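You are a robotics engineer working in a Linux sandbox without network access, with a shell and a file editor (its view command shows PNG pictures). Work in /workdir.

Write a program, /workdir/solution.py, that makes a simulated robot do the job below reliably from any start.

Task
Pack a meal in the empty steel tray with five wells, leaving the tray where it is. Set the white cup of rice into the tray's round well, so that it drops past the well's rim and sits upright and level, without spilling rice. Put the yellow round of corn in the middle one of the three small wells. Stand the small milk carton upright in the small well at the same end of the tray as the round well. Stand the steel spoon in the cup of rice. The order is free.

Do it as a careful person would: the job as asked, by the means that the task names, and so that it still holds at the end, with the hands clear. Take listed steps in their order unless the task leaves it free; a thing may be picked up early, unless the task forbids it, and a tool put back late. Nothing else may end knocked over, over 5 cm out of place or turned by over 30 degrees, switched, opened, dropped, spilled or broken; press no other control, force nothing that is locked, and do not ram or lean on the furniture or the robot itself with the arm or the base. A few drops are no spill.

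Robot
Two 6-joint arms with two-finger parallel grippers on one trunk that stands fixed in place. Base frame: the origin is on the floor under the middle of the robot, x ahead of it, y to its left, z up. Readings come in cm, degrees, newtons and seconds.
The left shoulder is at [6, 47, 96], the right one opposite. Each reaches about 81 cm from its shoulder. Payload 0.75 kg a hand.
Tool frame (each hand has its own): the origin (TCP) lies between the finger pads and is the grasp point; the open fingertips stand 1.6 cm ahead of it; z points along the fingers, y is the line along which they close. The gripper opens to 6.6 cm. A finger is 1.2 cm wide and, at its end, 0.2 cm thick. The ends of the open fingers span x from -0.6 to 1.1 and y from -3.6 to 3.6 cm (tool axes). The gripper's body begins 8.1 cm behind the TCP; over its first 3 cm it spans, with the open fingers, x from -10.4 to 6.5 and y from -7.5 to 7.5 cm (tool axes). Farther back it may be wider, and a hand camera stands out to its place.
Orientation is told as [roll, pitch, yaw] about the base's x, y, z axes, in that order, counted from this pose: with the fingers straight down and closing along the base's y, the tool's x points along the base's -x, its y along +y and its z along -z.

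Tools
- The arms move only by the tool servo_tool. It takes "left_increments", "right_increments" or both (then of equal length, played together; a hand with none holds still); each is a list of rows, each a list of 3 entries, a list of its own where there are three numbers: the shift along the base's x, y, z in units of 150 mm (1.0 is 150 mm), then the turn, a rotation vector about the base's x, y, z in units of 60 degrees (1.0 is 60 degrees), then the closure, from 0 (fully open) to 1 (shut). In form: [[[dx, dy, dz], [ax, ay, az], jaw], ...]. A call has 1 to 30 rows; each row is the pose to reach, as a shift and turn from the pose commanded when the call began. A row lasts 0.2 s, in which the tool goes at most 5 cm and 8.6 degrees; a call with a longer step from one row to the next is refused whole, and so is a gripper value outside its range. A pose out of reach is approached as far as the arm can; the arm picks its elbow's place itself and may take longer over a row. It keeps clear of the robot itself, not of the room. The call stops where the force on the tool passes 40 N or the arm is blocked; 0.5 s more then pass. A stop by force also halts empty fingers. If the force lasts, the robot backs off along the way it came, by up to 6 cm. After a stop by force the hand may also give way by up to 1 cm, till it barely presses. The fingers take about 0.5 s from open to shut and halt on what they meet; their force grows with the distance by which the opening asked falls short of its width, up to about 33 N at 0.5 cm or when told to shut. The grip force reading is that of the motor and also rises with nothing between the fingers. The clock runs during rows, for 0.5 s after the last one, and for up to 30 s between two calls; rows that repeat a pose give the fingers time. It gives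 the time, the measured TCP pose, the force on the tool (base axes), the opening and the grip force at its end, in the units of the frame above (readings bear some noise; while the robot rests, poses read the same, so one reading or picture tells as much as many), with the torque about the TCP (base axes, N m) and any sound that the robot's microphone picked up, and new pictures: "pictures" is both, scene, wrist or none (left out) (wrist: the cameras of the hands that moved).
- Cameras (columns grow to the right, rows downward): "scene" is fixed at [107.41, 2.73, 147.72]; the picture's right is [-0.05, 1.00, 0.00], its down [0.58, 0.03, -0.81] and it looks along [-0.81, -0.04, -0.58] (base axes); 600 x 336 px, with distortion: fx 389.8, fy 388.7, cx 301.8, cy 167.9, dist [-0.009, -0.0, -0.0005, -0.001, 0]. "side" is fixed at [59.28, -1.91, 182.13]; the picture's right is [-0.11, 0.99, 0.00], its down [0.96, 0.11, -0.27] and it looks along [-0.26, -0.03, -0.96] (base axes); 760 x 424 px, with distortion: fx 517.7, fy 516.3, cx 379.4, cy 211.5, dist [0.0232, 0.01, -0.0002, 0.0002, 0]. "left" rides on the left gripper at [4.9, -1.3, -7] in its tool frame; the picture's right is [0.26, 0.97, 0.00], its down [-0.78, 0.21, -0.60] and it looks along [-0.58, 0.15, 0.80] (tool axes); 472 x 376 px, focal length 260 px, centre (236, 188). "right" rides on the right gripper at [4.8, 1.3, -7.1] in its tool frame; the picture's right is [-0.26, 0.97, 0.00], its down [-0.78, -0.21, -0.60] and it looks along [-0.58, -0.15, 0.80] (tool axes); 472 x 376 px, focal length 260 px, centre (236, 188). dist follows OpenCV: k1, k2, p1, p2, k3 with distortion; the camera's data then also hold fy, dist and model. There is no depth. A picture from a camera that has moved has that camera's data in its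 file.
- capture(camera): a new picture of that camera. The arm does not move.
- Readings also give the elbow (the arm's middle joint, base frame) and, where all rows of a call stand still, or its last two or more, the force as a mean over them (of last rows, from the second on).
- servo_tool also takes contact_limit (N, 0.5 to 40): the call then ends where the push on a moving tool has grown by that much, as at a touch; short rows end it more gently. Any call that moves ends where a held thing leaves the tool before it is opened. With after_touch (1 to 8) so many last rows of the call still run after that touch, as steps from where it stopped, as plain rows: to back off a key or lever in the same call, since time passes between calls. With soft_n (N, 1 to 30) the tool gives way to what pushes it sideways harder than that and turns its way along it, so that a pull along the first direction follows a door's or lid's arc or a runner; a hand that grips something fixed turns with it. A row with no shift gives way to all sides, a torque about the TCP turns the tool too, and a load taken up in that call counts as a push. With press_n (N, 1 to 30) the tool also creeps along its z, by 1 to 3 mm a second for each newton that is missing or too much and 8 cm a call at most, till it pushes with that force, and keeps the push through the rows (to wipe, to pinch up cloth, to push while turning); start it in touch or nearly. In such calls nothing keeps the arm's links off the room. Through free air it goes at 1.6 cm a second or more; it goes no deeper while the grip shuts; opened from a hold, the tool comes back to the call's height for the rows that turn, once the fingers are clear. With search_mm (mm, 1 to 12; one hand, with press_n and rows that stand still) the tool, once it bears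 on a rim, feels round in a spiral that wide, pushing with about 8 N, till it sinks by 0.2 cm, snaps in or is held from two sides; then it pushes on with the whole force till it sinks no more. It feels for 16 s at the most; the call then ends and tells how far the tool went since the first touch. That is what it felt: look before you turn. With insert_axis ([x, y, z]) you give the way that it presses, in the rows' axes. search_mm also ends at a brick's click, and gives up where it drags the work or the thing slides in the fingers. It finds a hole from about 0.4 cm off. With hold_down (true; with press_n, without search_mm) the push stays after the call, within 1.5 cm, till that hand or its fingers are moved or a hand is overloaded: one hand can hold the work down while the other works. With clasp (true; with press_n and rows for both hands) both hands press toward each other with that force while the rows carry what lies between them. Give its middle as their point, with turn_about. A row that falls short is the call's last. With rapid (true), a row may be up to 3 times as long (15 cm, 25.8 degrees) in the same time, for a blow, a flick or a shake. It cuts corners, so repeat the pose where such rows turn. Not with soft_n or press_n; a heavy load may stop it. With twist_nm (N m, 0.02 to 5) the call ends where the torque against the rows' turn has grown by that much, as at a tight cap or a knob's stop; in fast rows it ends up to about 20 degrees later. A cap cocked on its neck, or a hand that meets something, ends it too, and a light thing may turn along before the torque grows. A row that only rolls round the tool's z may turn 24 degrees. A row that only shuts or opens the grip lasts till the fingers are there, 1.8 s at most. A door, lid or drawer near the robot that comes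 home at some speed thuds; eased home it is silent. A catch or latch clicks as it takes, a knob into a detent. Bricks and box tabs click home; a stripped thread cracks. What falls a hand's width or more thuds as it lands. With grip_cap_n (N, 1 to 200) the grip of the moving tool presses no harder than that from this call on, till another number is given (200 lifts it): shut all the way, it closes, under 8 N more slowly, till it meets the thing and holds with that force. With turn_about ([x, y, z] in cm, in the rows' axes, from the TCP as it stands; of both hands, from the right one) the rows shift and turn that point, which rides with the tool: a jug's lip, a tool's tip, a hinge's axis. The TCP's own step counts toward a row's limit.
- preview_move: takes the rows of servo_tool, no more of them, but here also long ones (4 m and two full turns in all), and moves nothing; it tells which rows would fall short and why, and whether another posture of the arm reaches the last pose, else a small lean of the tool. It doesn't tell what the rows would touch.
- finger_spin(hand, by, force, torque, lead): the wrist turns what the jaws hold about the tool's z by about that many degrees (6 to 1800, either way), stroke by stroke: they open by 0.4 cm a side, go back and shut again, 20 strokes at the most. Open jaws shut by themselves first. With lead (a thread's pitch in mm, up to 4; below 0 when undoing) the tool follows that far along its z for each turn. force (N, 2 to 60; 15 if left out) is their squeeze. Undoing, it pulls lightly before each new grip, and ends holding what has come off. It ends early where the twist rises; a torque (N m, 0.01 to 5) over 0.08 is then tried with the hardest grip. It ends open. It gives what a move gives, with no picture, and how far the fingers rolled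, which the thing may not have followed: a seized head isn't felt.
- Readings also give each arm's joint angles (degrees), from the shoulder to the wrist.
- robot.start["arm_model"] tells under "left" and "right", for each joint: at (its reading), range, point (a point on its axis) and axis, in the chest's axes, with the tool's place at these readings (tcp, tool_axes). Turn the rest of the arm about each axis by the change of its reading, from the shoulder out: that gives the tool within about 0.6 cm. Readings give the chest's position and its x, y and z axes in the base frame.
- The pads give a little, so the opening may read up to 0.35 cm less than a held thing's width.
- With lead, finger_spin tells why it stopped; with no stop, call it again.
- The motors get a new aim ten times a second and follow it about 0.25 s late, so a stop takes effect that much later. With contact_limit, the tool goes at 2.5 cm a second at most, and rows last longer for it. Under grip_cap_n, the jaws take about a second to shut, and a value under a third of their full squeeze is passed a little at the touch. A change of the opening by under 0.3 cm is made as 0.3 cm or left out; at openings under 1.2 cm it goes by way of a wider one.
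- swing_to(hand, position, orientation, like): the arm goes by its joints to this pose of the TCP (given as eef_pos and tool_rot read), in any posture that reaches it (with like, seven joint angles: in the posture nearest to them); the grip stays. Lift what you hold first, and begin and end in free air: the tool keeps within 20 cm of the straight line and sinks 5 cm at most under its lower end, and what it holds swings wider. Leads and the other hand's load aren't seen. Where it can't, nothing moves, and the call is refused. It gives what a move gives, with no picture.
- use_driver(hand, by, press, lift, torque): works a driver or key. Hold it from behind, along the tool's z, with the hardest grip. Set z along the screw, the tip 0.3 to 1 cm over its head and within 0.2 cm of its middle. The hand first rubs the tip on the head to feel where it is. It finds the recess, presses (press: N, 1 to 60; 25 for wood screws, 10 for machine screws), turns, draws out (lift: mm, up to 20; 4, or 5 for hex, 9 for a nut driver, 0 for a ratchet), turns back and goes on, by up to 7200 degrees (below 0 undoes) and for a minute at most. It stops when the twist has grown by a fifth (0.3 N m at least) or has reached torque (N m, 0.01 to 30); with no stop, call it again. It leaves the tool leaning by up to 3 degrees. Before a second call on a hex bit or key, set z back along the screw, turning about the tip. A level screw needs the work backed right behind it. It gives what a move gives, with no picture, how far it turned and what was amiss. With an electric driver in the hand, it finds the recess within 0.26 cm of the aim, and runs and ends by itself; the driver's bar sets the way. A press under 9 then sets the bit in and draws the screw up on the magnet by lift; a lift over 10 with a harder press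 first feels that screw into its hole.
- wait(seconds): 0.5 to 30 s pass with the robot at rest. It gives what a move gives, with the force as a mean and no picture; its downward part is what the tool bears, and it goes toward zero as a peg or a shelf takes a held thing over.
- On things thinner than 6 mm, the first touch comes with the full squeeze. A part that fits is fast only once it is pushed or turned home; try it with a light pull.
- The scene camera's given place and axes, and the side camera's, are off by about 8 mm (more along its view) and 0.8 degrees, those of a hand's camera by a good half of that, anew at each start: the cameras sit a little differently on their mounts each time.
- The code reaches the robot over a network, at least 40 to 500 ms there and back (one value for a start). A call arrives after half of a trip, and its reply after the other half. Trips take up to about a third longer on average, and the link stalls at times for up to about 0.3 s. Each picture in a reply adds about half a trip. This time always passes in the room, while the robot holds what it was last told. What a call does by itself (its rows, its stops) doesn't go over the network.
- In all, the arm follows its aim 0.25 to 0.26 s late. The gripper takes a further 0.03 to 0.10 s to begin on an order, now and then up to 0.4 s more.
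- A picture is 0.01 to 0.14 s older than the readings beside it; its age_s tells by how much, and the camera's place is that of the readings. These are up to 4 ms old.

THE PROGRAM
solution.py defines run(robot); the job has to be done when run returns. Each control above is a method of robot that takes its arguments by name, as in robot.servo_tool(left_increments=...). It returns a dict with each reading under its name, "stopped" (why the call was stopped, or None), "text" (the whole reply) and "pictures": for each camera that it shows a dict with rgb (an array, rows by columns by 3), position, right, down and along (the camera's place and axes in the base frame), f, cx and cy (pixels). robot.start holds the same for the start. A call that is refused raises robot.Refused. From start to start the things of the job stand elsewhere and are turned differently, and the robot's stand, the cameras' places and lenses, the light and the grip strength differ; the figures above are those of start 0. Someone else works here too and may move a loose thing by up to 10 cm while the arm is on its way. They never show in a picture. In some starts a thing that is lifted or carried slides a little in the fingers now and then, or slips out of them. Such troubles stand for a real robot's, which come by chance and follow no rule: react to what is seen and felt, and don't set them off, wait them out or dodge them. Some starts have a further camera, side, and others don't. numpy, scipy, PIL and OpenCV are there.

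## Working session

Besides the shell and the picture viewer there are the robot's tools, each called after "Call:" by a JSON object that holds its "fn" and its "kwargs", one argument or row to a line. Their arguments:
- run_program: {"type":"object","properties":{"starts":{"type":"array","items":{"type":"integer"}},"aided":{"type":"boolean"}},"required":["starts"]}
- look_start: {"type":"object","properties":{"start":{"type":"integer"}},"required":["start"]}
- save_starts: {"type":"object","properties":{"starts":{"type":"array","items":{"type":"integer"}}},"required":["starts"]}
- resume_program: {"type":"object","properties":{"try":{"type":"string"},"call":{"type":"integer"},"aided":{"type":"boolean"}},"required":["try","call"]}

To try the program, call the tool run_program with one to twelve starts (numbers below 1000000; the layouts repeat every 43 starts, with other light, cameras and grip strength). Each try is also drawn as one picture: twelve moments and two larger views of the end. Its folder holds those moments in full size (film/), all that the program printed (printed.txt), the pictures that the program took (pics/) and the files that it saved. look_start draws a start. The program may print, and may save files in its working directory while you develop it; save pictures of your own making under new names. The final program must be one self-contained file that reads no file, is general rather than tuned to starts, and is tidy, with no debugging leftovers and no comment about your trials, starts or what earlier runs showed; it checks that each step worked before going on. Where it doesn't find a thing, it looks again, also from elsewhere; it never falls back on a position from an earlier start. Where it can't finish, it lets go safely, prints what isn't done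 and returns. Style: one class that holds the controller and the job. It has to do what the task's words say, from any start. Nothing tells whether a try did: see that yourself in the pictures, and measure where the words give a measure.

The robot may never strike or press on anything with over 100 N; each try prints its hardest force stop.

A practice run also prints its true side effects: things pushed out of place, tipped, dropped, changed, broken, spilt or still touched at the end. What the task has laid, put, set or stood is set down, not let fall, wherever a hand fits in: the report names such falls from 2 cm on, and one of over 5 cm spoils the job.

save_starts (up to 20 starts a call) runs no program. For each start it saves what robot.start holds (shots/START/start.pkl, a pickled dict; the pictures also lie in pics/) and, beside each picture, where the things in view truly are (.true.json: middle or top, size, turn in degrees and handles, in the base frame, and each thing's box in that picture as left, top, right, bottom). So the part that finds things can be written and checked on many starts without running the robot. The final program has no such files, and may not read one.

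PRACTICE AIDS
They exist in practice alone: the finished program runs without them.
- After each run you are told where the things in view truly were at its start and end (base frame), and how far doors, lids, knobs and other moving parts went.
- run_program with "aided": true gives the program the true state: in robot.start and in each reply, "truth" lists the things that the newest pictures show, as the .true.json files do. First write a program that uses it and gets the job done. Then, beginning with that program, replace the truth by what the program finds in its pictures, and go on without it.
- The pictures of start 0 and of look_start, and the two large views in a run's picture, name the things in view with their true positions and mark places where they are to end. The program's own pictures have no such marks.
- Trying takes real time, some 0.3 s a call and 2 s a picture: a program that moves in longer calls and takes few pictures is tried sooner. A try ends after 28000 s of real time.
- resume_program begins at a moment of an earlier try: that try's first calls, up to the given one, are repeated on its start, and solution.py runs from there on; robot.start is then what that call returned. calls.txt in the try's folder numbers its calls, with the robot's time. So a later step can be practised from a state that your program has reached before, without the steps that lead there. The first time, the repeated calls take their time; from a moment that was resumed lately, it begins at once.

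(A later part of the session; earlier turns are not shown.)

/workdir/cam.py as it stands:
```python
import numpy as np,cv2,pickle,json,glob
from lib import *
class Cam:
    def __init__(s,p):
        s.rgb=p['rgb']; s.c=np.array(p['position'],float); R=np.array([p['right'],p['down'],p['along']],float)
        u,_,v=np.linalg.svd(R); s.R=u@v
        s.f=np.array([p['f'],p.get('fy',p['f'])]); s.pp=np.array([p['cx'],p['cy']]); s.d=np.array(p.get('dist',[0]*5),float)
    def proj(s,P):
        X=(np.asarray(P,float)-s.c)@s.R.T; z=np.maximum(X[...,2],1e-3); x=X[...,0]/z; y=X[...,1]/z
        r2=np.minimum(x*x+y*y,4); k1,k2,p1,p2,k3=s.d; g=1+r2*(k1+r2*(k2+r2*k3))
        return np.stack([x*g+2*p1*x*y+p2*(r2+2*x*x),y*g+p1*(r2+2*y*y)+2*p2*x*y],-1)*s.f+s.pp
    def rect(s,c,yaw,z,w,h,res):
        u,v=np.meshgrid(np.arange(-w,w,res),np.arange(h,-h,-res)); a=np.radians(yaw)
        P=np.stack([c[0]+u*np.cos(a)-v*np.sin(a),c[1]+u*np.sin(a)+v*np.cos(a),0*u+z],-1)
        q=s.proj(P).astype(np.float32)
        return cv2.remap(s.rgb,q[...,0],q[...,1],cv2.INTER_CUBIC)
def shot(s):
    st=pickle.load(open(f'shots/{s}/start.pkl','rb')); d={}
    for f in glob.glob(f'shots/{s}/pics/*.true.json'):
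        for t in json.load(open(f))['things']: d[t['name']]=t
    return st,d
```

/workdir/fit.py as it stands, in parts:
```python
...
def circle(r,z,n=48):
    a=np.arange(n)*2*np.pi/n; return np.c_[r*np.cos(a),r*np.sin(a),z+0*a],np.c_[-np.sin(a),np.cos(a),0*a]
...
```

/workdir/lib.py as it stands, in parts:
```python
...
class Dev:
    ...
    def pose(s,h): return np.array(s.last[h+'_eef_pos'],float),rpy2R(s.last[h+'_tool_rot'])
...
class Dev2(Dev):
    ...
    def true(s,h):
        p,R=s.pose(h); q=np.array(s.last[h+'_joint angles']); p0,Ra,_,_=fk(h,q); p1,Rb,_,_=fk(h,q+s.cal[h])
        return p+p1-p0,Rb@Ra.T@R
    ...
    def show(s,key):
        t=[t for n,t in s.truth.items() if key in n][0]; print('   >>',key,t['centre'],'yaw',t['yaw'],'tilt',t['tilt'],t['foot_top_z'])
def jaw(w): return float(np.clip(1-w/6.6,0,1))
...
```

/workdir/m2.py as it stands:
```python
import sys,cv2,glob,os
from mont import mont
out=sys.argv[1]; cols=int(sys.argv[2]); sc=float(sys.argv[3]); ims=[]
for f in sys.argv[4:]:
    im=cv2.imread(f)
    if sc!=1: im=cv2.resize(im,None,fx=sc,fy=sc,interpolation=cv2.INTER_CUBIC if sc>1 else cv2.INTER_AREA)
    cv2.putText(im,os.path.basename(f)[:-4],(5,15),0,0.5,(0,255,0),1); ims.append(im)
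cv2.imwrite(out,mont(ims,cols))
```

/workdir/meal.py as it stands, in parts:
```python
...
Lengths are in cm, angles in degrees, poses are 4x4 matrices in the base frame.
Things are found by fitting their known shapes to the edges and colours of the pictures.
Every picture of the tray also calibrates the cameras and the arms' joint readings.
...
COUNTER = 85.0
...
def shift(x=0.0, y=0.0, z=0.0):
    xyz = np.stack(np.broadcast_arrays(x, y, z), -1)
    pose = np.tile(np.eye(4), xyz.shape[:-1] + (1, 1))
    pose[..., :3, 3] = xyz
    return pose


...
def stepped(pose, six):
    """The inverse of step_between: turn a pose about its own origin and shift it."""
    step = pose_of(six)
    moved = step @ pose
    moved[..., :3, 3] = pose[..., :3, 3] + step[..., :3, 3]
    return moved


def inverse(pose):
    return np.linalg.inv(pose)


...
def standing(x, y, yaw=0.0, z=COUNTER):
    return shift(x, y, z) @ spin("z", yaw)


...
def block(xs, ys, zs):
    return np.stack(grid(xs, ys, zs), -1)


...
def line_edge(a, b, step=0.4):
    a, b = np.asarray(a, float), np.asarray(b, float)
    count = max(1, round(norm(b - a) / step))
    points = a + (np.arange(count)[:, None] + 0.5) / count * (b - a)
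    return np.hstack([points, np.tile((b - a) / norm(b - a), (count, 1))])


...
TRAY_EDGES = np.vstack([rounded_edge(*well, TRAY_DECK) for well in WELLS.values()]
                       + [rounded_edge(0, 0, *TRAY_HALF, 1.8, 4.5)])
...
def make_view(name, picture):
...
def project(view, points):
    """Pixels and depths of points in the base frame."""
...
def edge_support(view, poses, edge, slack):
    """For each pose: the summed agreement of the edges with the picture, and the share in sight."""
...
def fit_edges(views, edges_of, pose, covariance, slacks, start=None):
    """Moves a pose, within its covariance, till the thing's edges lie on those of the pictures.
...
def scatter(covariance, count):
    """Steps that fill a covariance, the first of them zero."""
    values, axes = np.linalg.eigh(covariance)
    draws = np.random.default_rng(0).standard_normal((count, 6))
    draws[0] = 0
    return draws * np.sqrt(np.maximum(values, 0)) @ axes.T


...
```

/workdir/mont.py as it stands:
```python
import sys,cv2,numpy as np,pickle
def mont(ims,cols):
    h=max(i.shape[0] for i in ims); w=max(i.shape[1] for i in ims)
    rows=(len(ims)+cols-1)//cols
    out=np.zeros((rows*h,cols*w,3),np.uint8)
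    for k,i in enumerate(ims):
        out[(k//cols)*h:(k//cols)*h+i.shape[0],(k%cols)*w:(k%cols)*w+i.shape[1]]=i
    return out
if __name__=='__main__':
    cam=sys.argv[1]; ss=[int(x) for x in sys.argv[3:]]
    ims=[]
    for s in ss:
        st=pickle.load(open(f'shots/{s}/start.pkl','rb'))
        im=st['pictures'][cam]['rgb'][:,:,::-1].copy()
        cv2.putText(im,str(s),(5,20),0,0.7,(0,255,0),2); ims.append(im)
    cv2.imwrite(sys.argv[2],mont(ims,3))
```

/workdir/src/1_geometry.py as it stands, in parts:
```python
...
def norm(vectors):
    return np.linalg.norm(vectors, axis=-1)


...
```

```bash
cd /workdir; python - <<'E'
from cam import *
for s in range(33):
    st,d=shot(s)
    if 'steel meal tray' not in d or len(d)!=9: print(s,[(n,t.get('centre',t.get('top'))) for n,t in d.items()])
E
ls shots/15/pics; python m2.py v/a.png 2 1 shots/15/pics/*scene.png shots/15/pics/*side.png
```

```text
1 [('rice measuring cup', [44.8, -18.4, 88.5]), ('left meal tray round well', [41.1, 0.4, 85.3]), ('corn round', [47.4, 26.4, 86.8]), ('left meal tray middle small well', [49.7, 10.4, 85.3]), ('small plain milk carton', [37.9, 23.0, 89.7]), ('left meal tray corner well', [40.4, 10.4, 85.3]), ('tasting spoon', [31.7, -0.4, 85.2]), ('counter cloth', [39.4, 36.9, 85.1]), ('steel meal tray', [49.7, 5.0, 87.3]), ('label printer start button', [58.3, 45.0, 93.2])]
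2 [('rice measuring cup', [44.1, -33.7, 88.5]), ('left meal tray round well', [61.1, -10.6, 85.3]), ('corn round', [47.8, 19.4, 86.8]), ('left meal tray middle small well', [50.7, -2.5, 85.3]), ('small plain milk carton', [40.0, 6.8, 89.7]), ('left meal tray corner well', [51.2, -11.8, 85.3]), ('tasting spoon', [37.9, -12.3, 85.2]), ('steel meal tray', [56.1, -2.2, 87.3]), ('counter cloth', [39.4, 31.8, 85.1]), ('cup sealer lever', [65.2, -45.0, 110.3])]
4 [('rice measuring cup', [43.1, -26.2, 88.5]), ('left meal tray round well', [46.4, -11.1, 85.3]), ('corn round', [50.9, 11.5, 86.8]), ('left meal tray middle small well', [55.0, -1.1, 85.3]), ('small plain milk carton', [32.0, -0.3, 89.7]), ('left meal tray corner well', [45.7, -1.1, 85.3]), ('tasting spoon', [37.0, -11.9, 85.2]), ('counter cloth', [39.4, 31.8, 85.1]), ('steel meal tray', [55.0, -6.5, 87.3]), ('cup sealer lever', [65.2, -45.0, 110.3])]
5 [('rice measuring cup', [49.9, -42.5, 88.5]), ('left meal tray round well', [51.4, -16.3, 85.3]), ('corn round', [50.2, 11.4, 86.8]), ('left meal tray middle small well', [60.0, -6.3, 85.3]), ('small plain milk carton', [43.3, 8.6, 89.7]), ('left meal tray corner well', [50.7, -6.3, 85.3]), ('tasting spoon', [38.3, -10.9, 85.2]), ('label printer start button', [63.3, 40.0, 93.2]), ('counter cloth', [44.4, 31.8, 85.1]), ('steel meal tray', [60.0, -11.7, 87.3]), ('cup sealer lever', [70.2, -45.0, 110.3])]
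8 [('rice measuring cup', [36.6, -34.4, 88.5]), ('left meal tray round well', [54.5, -16.3, 85.3]), ('corn round', [50.7, 19.8, 86.8]), ('left meal tray middle small well', [57.1, -3.4, 85.3]), ('small plain milk carton', [33.6, 8.3, 89.7]), ('left meal tray corner well', [48.9, -7.9, 85.3]), ('tasting spoon', [32.9, -10.4, 85.2]), ('cup sealer lever', [65.2, -45.0, 110.3]), ('counter cloth', [39.4, 31.8, 85.1]), ('steel meal tray', [59.7, -8.1, 87.3]), ('cup sealer switch', [48.7, -59.5, 89.0])]
9 [('rice measuring cup', [40.2, -17.1, 88.5]), ('left meal tray round well', [49.8, 0.4, 85.3]), ('corn round', [48.2, 21.8, 86.8]), ('left meal tray middle small well', [58.4, 10.4, 85.3]), ('small plain milk carton', [34.9, 18.3, 89.7]), ('left meal tray corner well', [49.1, 10.4, 85.3]), ('tasting spoon', [35.0, -1.8, 85.2]), ('counter cloth', [39.4, 36.9, 85.1]), ('steel meal tray', [58.4, 5.0, 87.3]), ('label printer start button', [58.3, 45.0, 93.2])]
10 [('rice measuring cup', [38.1, -36.9, 88.5]), ('left meal tray round well', [69.6, -13.1, 85.3]), ('corn round', [54.7, 13.7, 86.8]), ('left meal tray middle small well', [59.4, -21.5, 85.3]), ('small plain milk carton', [36.7, 4.1, 89.7]), ('left meal tray corner well', [68.6, -23.1, 85.3]), ('tasting spoon', [35.1, -12.4, 85.2]), ('steel meal tray', [60.3, -16.2, 87.3]), ('cup sealer lever', [65.2, -45.0, 110.3]), ('counter cloth', [39.4, 31.8, 85.1]), ('cup sealer switch', [48.7, -59.5, 89.0])]
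11 [('rice measuring cup', [36.4, -23.7, 88.5]), ('left meal tray round well', [40.0, -4.6, 85.3]), ('corn round', [41.9, 18.0, 86.8]), ('left meal tray middle small well', [48.6, 5.4, 85.3]), ('small plain milk carton', [34.6, 15.8, 89.7]), ('left meal tray corner well', [39.3, 5.4, 85.3]), ('tasting spoon', [35.9, -14.3, 85.2]), ('steel meal tray', [48.6, 0.0, 87.3]), ('counter cloth', [39.4, 31.8, 85.1]), ('cup sealer lever', [65.2, -45.0, 110.3])]
13 [('rice measuring cup', [41.5, -34.0, 88.5]), ('left meal tray round well', [49.0, -6.1, 85.3]), ('corn round', [40.1, 19.6, 86.8]), ('left meal tray middle small well', [59.5, 1.9, 85.3]), ('small plain milk carton', [31.5, 14.5, 89.7]), ('left meal tray corner well', [50.4, 3.8, 85.3]), ('tasting spoon', [34.7, -17.5, 85.2]), ('counter cloth', [39.4, 31.8, 85.1]), ('steel meal tray', [58.4, -3.4, 87.3]), ('cup sealer lever', [65.2, -45.0, 110.3])]
14 [('rice measuring cup', [38.4, -24.9, 88.5]), ('left meal tray round well', [46.4, -4.8, 85.3]), ('corn round', [50.9, 30.1, 86.8]), ('left meal tray middle small well', [55.0, 5.2, 85.3]), ('small plain milk carton', [33.8, 17.2, 89.7]), ('left meal tray corner well', [45.7, 5.2, 85.3]), ('tasting spoon', [32.2, -7.3, 85.2]), ('steel meal tray', [55.0, -0.2, 87.3]), ('counter cloth', [39.3, 41.9, 85.1]), ('cup sealer lever', [65.2, -35.0, 110.3])]
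15 [('rice measuring cup', [39.7, -38.6, 88.5]), ('left meal tray round well', [60.2, -21.7, 85.3]), ('corn round', [47.0, 14.2, 86.8]), ('left meal tray middle small well', [62.6, -8.7, 85.3]), ('small plain milk carton', [40.3, 4.1, 89.7]), ('left meal tray corner well', [54.5, -13.4, 85.3]), ('tasting spoon', [36.7, -9.4, 85.2]), ('counter cloth', [44.4, 26.8, 85.1])]
17 [('rice measuring cup', [53.1, -31.2, 88.5]), ('left meal tray round well', [62.4, -7.9, 85.3]), ('corn round', [42.2, 17.7, 86.8]), ('left meal tray middle small well', [52.9, -17.1, 85.3]), ('small plain milk carton', [34.0, 11.4, 89.7]), ('left meal tray corner well', [62.2, -17.9, 85.3]), ('tasting spoon', [33.4, -20.1, 85.2]), ('steel meal tray', [53.4, -11.7, 87.3]), ('counter cloth', [39.4, 26.8, 85.1]), ('cup sealer lever', [65.2, -50.0, 110.3]), ('cup sealer switch', [48.7, -64.5, 89.0])]
21 [('rice measuring cup', [38.3, -30.9, 88.5]), ('left meal tray round well', [57.4, -2.6, 85.3]), ('corn round', [36.9, 27.4, 86.8]), ('left meal tray middle small well', [45.7, 3.6, 85.3]), ('small plain milk carton', [31.4, 16.8, 89.7]), ('left meal tray corner well', [47.8, -5.5, 85.3]), ('tasting spoon', [31.4, 3.5, 85.2]), ('steel meal tray', [51.0, 4.8, 87.3]), ('counter cloth', [39.4, 36.8, 85.1]), ('cup sealer lever', [65.2, -40.0, 110.3])]
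22 [('rice measuring cup', [45.1, -38.7, 88.5]), ('left meal tray round well', [54.4, -5.6, 85.3]), ('corn round', [57.0, 9.4, 86.8]), ('left meal tray middle small well', [64.2, -14.4, 85.3]), ('small plain milk carton', [46.4, 5.5, 89.7]), ('left meal tray corner well', [64.4, -5.1, 85.3]), ('tasting spoon', [37.4, -8.5, 85.2]), ('counter cloth', [44.4, 31.8, 85.1]), ('label printer start button', [63.3, 40.0, 93.2]), ('steel meal tray', [58.8, -14.3, 87.3])]
23 [('rice measuring cup', [57.4, -24.5, 88.5]), ('left meal tray round well', [46.4, -9.6, 85.3]), ('corn round', [43.7, 21.4, 86.8]), ('left meal tray middle small well', [55.0, 0.4, 85.3]), ('small plain milk carton', [34.8, -0.5, 89.7]), ('left meal tray corner well', [45.7, 0.4, 85.3]), ('tasting spoon', [31.6, -18.6, 85.2]), ('steel meal tray', [55.0, -5.0, 87.3]), ('cup sealer lever', [65.2, -45.0, 110.3]), ('counter cloth', [39.4, 31.8, 85.1]), ('cup sealer switch', [48.7, -59.5, 89.0])]
24 [('rice measuring cup', [40.4, -28.4, 88.5]), ('left meal tray round well', [63.7, -12.7, 85.3]), ('corn round', [50.5, 21.4, 86.8]), ('left meal tray middle small well', [55.1, -2.7, 85.3]), ('small plain milk carton', [39.7, 15.5, 89.7]), ('left meal tray corner well', [53.7, -11.9, 85.3]), ('tasting spoon', [39.5, -11.2, 85.2]), ('cup sealer lever', [65.2, -45.0, 110.3]), ('counter cloth', [39.4, 31.8, 85.1]), ('steel meal tray', [60.4, -3.5, 87.3]), ('cup sealer switch', [48.7, -59.5, 89.0])]
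25 [('rice measuring cup', [45.9, -39.9, 88.5]), ('left meal tray round well', [49.8, -18.9, 85.3]), ('corn round', [52.3, 10.5, 86.8]), ('left meal tray middle small well', [60.2, -10.8, 85.3]), ('small plain milk carton', [35.8, -1.6, 89.7]), ('left meal tray corner well', [51.0, -9.0, 85.3]), ('tasting spoon', [32.3, -22.9, 85.2]), ('label printer start button', [58.3, 40.0, 93.2]), ('counter cloth', [39.4, 31.8, 85.1]), ('cup sealer lever', [65.2, -45.0, 110.3]), ('cup sealer switch', [48.7, -59.5, 89.0]), ('steel meal tray', [59.1, -16.1, 87.3]), ('sealing film roll', [79.5, -45.0, 111.4])]
26 [('rice measuring cup', [46.1, -24.9, 88.5]), ('left meal tray round well', [50.8, -9.3, 85.3]), ('corn round', [45.3, 21.2, 86.8]), ('left meal tray middle small well', [59.6, 0.5, 85.3]), ('small plain milk carton', [36.8, 7.8, 89.7]), ('left meal tray corner well', [50.3, 0.7, 85.3]), ('tasting spoon', [33.1, -5.6, 85.2]), ('steel meal tray', [59.5, -4.9, 87.3]), ('cup sealer lever', [65.2, -40.0, 110.3]), ('counter cloth', [39.4, 36.8, 85.1])]
27 [('rice measuring cup', [47.4, -13.8, 88.5]), ('left meal tray round well', [41.6, 6.4, 85.3]), ('corn round', [42.6, 26.7, 86.8]), ('left meal tray middle small well', [50.7, 15.9, 85.3]), ('small plain milk carton', [31.0, 19.2, 89.7]), ('left meal tray corner well', [41.4, 16.4, 85.3]), ('tasting spoon', [31.1, -0.4, 85.2]), ('counter cloth', [39.4, 36.8, 85.1]), ('steel meal tray', [50.4, 10.5, 87.3]), ('label printer start button', [58.3, 45.0, 93.2])]
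28 [('rice measuring cup', [58.5, -21.8, 88.5]), ('left meal tray round well', [53.4, -4.1, 85.3]), ('corn round', [53.6, 17.8, 86.8]), ('left meal tray middle small well', [62.0, 5.9, 85.3]), ('small plain milk carton', [43.3, 15.8, 89.7]), ('left meal tray corner well', [52.7, 5.9, 85.3]), ('tasting spoon', [37.8, -10.1, 85.2]), ('cup sealer switch', [53.7, -59.5, 89.0]), ('counter cloth', [44.4, 31.8, 85.1]), ('steel meal tray', [62.0, 0.5, 87.3])]
31 [('rice measuring cup', [50.9, -28.9, 88.5]), ('left meal tray round well', [45.0, -3.5, 85.3]), ('corn round', [40.8, 19.8, 86.8]), ('left meal tray middle small well', [56.2, 3.6, 85.3]), ('small plain milk carton', [32.2, 13.0, 89.7]), ('left meal tray corner well', [47.3, 6.3, 85.3]), ('tasting spoon', [33.2, -3.5, 85.2]), ('counter cloth', [39.4, 31.9, 85.1]), ('steel meal tray', [54.6, -1.6, 87.3]), ('cup sealer lever', [65.2, -45.0, 110.3])]
000_left.json
000_left.png
000_left.true.json
000_right.json
000_right.png
000_right.true.json
000_scene.json
000_scene.png
000_scene.true.json
000_side.json
000_side.png
000_side.true.json
```

View /workdir/v/a.png

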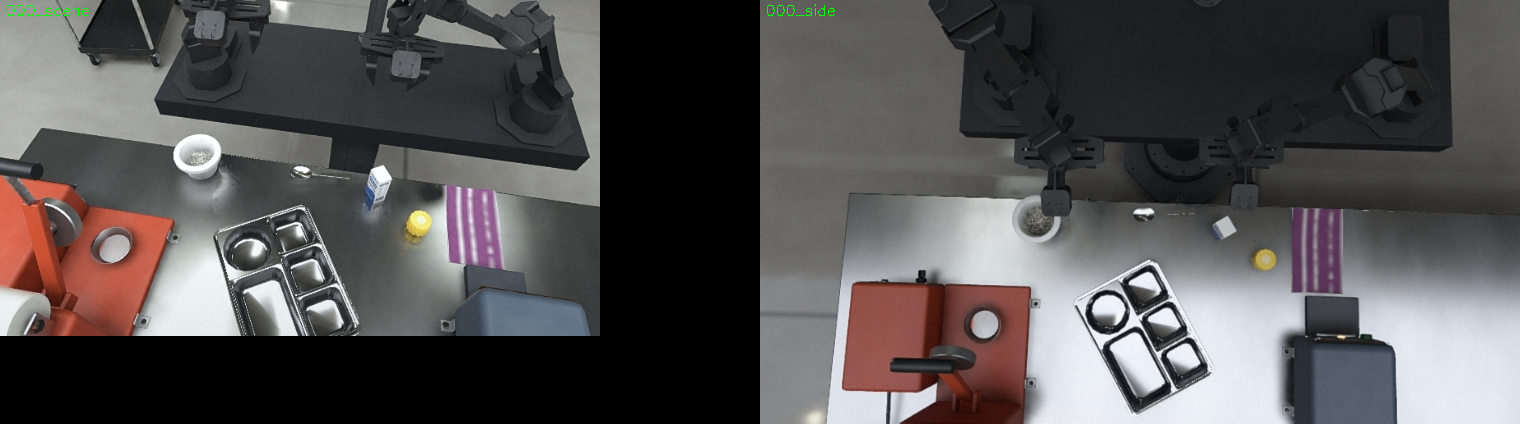

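```bash
cd /workdir; cat > dv.py <<'E'
"""development helpers"""
from meal import *
import meal, pickle, glob, json, os, time
from mont import mont
np.set_printoptions(precision=2,suppress=True,linewidth=170)
KEY={'cup':'rice measuring cup','corn':'corn round','carton':'small plain milk carton','spoon':'tasting spoon','tray':'steel meal tray'}
def shot(s):
    st=pickle.load(open(f'/workdir/shots/{s}/start.pkl','rb')); d={}
    for f in glob.glob(f'/workdir/shots/{s}/pics/*.true.json'):
        for t in json.load(open(f))['things']: d[t['name']]=t
    return st,d
def true_pose(d,name):
    if name=='tray':
        if KEY['tray'] in d: t=d[KEY['tray']]; return standing(*t['centre'][:2],t['yaw'])
        t=d['left meal tray middle small well']; return standing(*t['top'][:2],t['yaw'])@shift(5.4)
    t=d[KEY[name]]; return standing(*t['centre'][:2],t['yaw'],COUNTER if name=='spoon' else t['foot_top_z'][0])
def offset(d): return np.round((np.array(d['counter cloth']['centre'][:2])-(39.4,31.8))/5)*5
def canvas(v,sc=1): return cv2.resize((v.rgb[:,:,::-1]*255).astype(np.uint8),None,fx=sc,fy=sc,interpolation=cv2.INTER_CUBIC)
def dots(im,v,P,sc=1,col=(0,255,0),r=0):
    q,z=project(v,P)
    for u,w in ((q+0.5)*sc-0.5)[z>1]:
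        if abs(u)<5000 and abs(w)<5000: cv2.circle(im,(int(round(u)),int(round(w))),r,col,-1)
    return im
def wire(lo,hi):
    c=block(*zip(lo,hi)); return np.vstack([line_edge(a,b,0.3)[:,:3] for i,a in enumerate(c) for b in c[:i] if (a!=b).sum()==1])
def fixed_view(st,d,n):
    v=make_view(n,st['pictures'][n]); T=true_pose(d,'tray'); C=np.diag([1.5,1.5,1,.5,.5,.8])**2
    S=scatter(C,1500); k=edge_support(v,stepped(T,S),TRAY_EDGES[::2],0.3)[0].argmax()
    x,_=fit_edges([v],lambda *a:TRAY_EDGES,T,C,(.3,.2,.1),S[k]); v.pose=T@inverse(stepped(T,x))@v.pose; return v
E
cat > t11.py <<'E'
from dv import *
B=[((50.5,-72,85),(88,-33.3,88)),((50.5,-72,85),(70,-54,101)),((73,-54,85),(88,-36,106)),((75,-53,106),(84,-37,116)),((63.5,-51,108.5),(67,-39,112)),((60,-49.5,97),(75,-40.5,109)),
 ((51.5,28.5,85),(59,40,87.5)),((58,26,85),(84,46,102))]
ims=[]
for s,n in ((3,'scene'),(2,'scene'),(25,'side'),(5,'scene'),(7,'scene'),(12,'scene')):
    st,d=shot(s); v=fixed_view(st,d,n); im=canvas(v,1.2 if n=='scene' else 0.95); o=np.r_[offset(d),0]
    for k,(a,b) in enumerate(B): dots(im,v,wire(np.add(a,o),np.add(b,o)),1.2 if n=='scene' else 0.95,[(0,255,0),(255,255,0),(255,0,255)][k%3])
    ims.append(im)
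cv2.imwrite('v/a.png',mont(ims,2))
E
python t11.py
```

```text
(no output)
```

View /workdir/v/a.png

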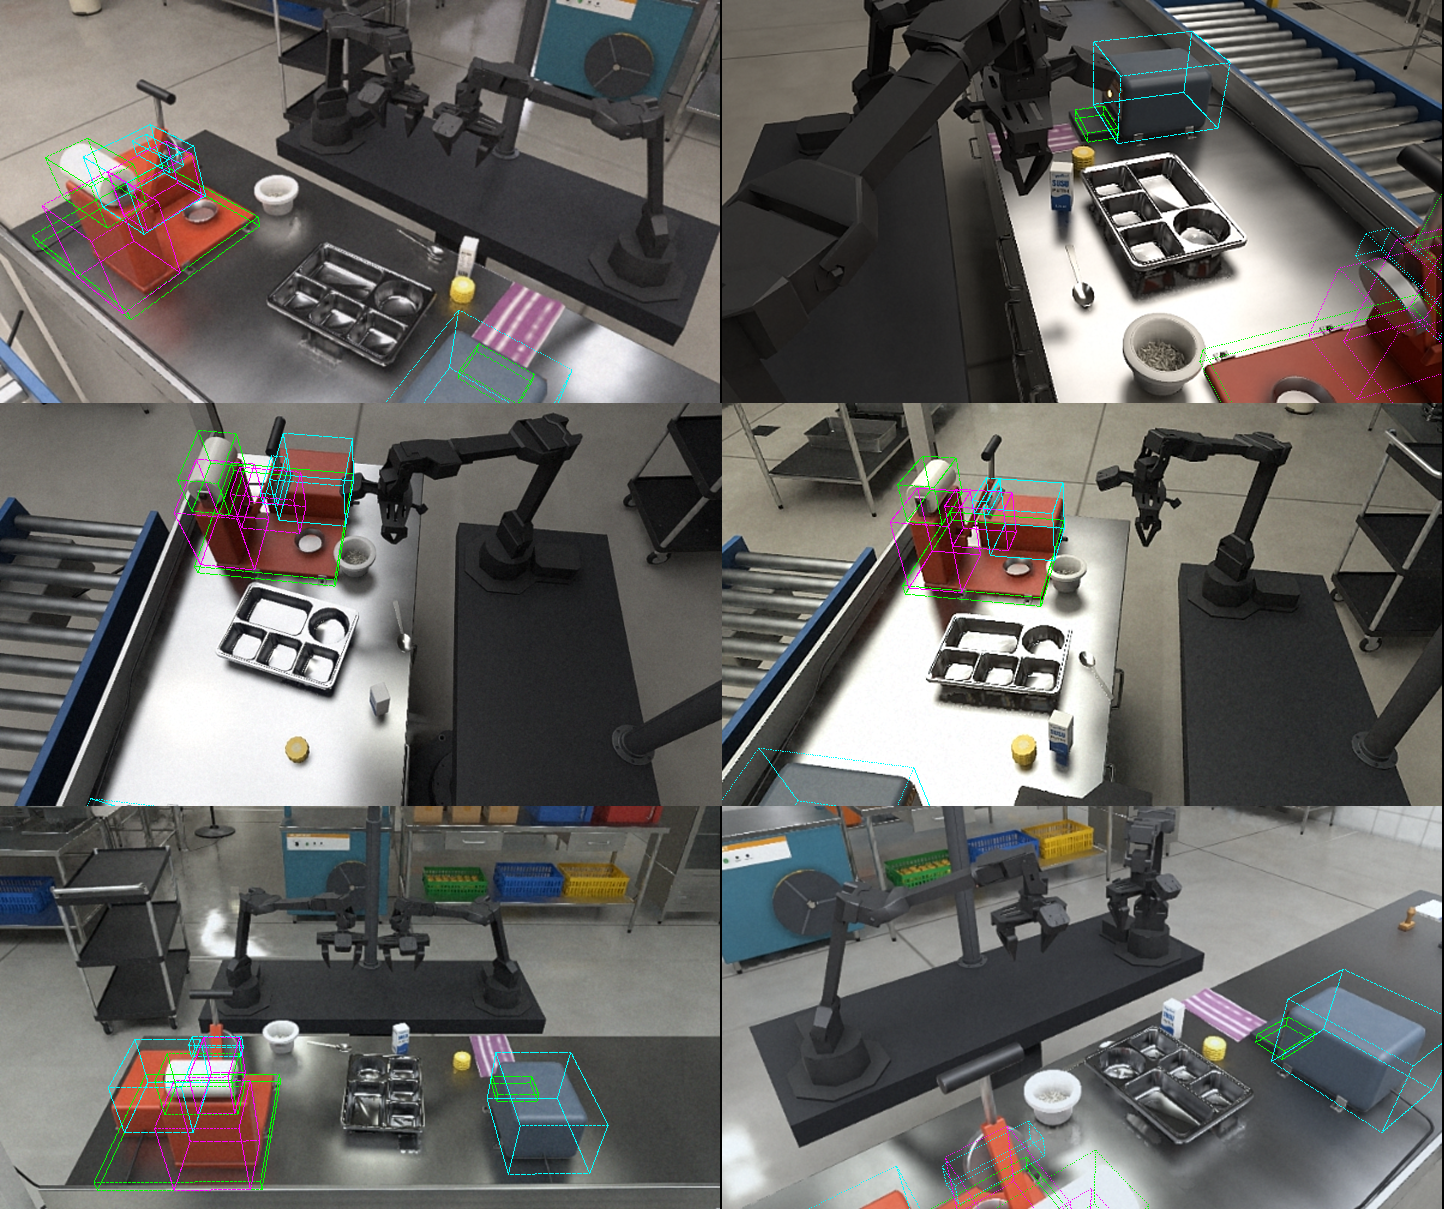

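```bash
cd /workdir; cat > t12.py <<'E'
from dv import *
V={s:(fixed_view(*shot(s),'scene'),np.r_[offset(shot(s)[1]),0]) for s in (3,7,12,5,2)}
O={3:(0,0),2:(721,0),5:(721,403),7:(0,806),12:(721,806)}
def tri(obs):
    A=np.zeros((3,3));b=np.zeros(3)
    for s,(u,w) in obs.items():
        v,o=V[s]; q=(np.array([u,w])-O[s]+.5)/1.2-.5; d=v.pose[:3,:3]@np.r_[(q-v.centre)/v.focal,1]; d/=norm(d); M=np.eye(3)-np.outer(d,d); A+=M; b+=M@(v.pose[:3,3]-o)
    return np.linalg.solve(A,b)
print('handle',tri({3:(155,92),7:(212,994),12:(978,1066),5:(993,447)}))
print('handle end',tri({3:(172,100),7:(232,994),12:(1019,1053),5:(989,458)}))
B=[((50.5,-56,85),(85,-33.8,88)),((50.5,-71.5,85),(67,-54,98.5)),((73,-54.5,85),(85,-35.5,107)),((75,-53,106),(84,-37,116)),((57,-51,121),(62,-39,126)),((58,-49.5,99),(75,-40.5,112)),((58,-47,112),(68,-43,122)),
 ((51.5,28.5,85),(59,38,87.5)),((58,26.5,85),(81,43.5,100.5))]
ims=[]
for s,n in ((3,'scene'),(2,'scene'),(15,'side'),(5,'scene'),(7,'scene'),(12,'scene')):
    st,d=shot(s); v=fixed_view(st,d,n); im=canvas(v,1.2 if n=='scene' else 0.95); o=np.r_[offset(d),0]
    for k,(a,b) in enumerate(B): dots(im,v,wire(np.add(a,o),np.add(b,o)),1.2 if n=='scene' else 0.95,[(0,255,0),(255,255,0),(255,0,255)][k%3])
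    ims.append(im)
cv2.imwrite('v/a.png',mont(ims,2))
E
python t12.py
```

```text
handle [ 62.12 -44.48 123.38]
handle end [ 61.95 -39.53 122.99]
```

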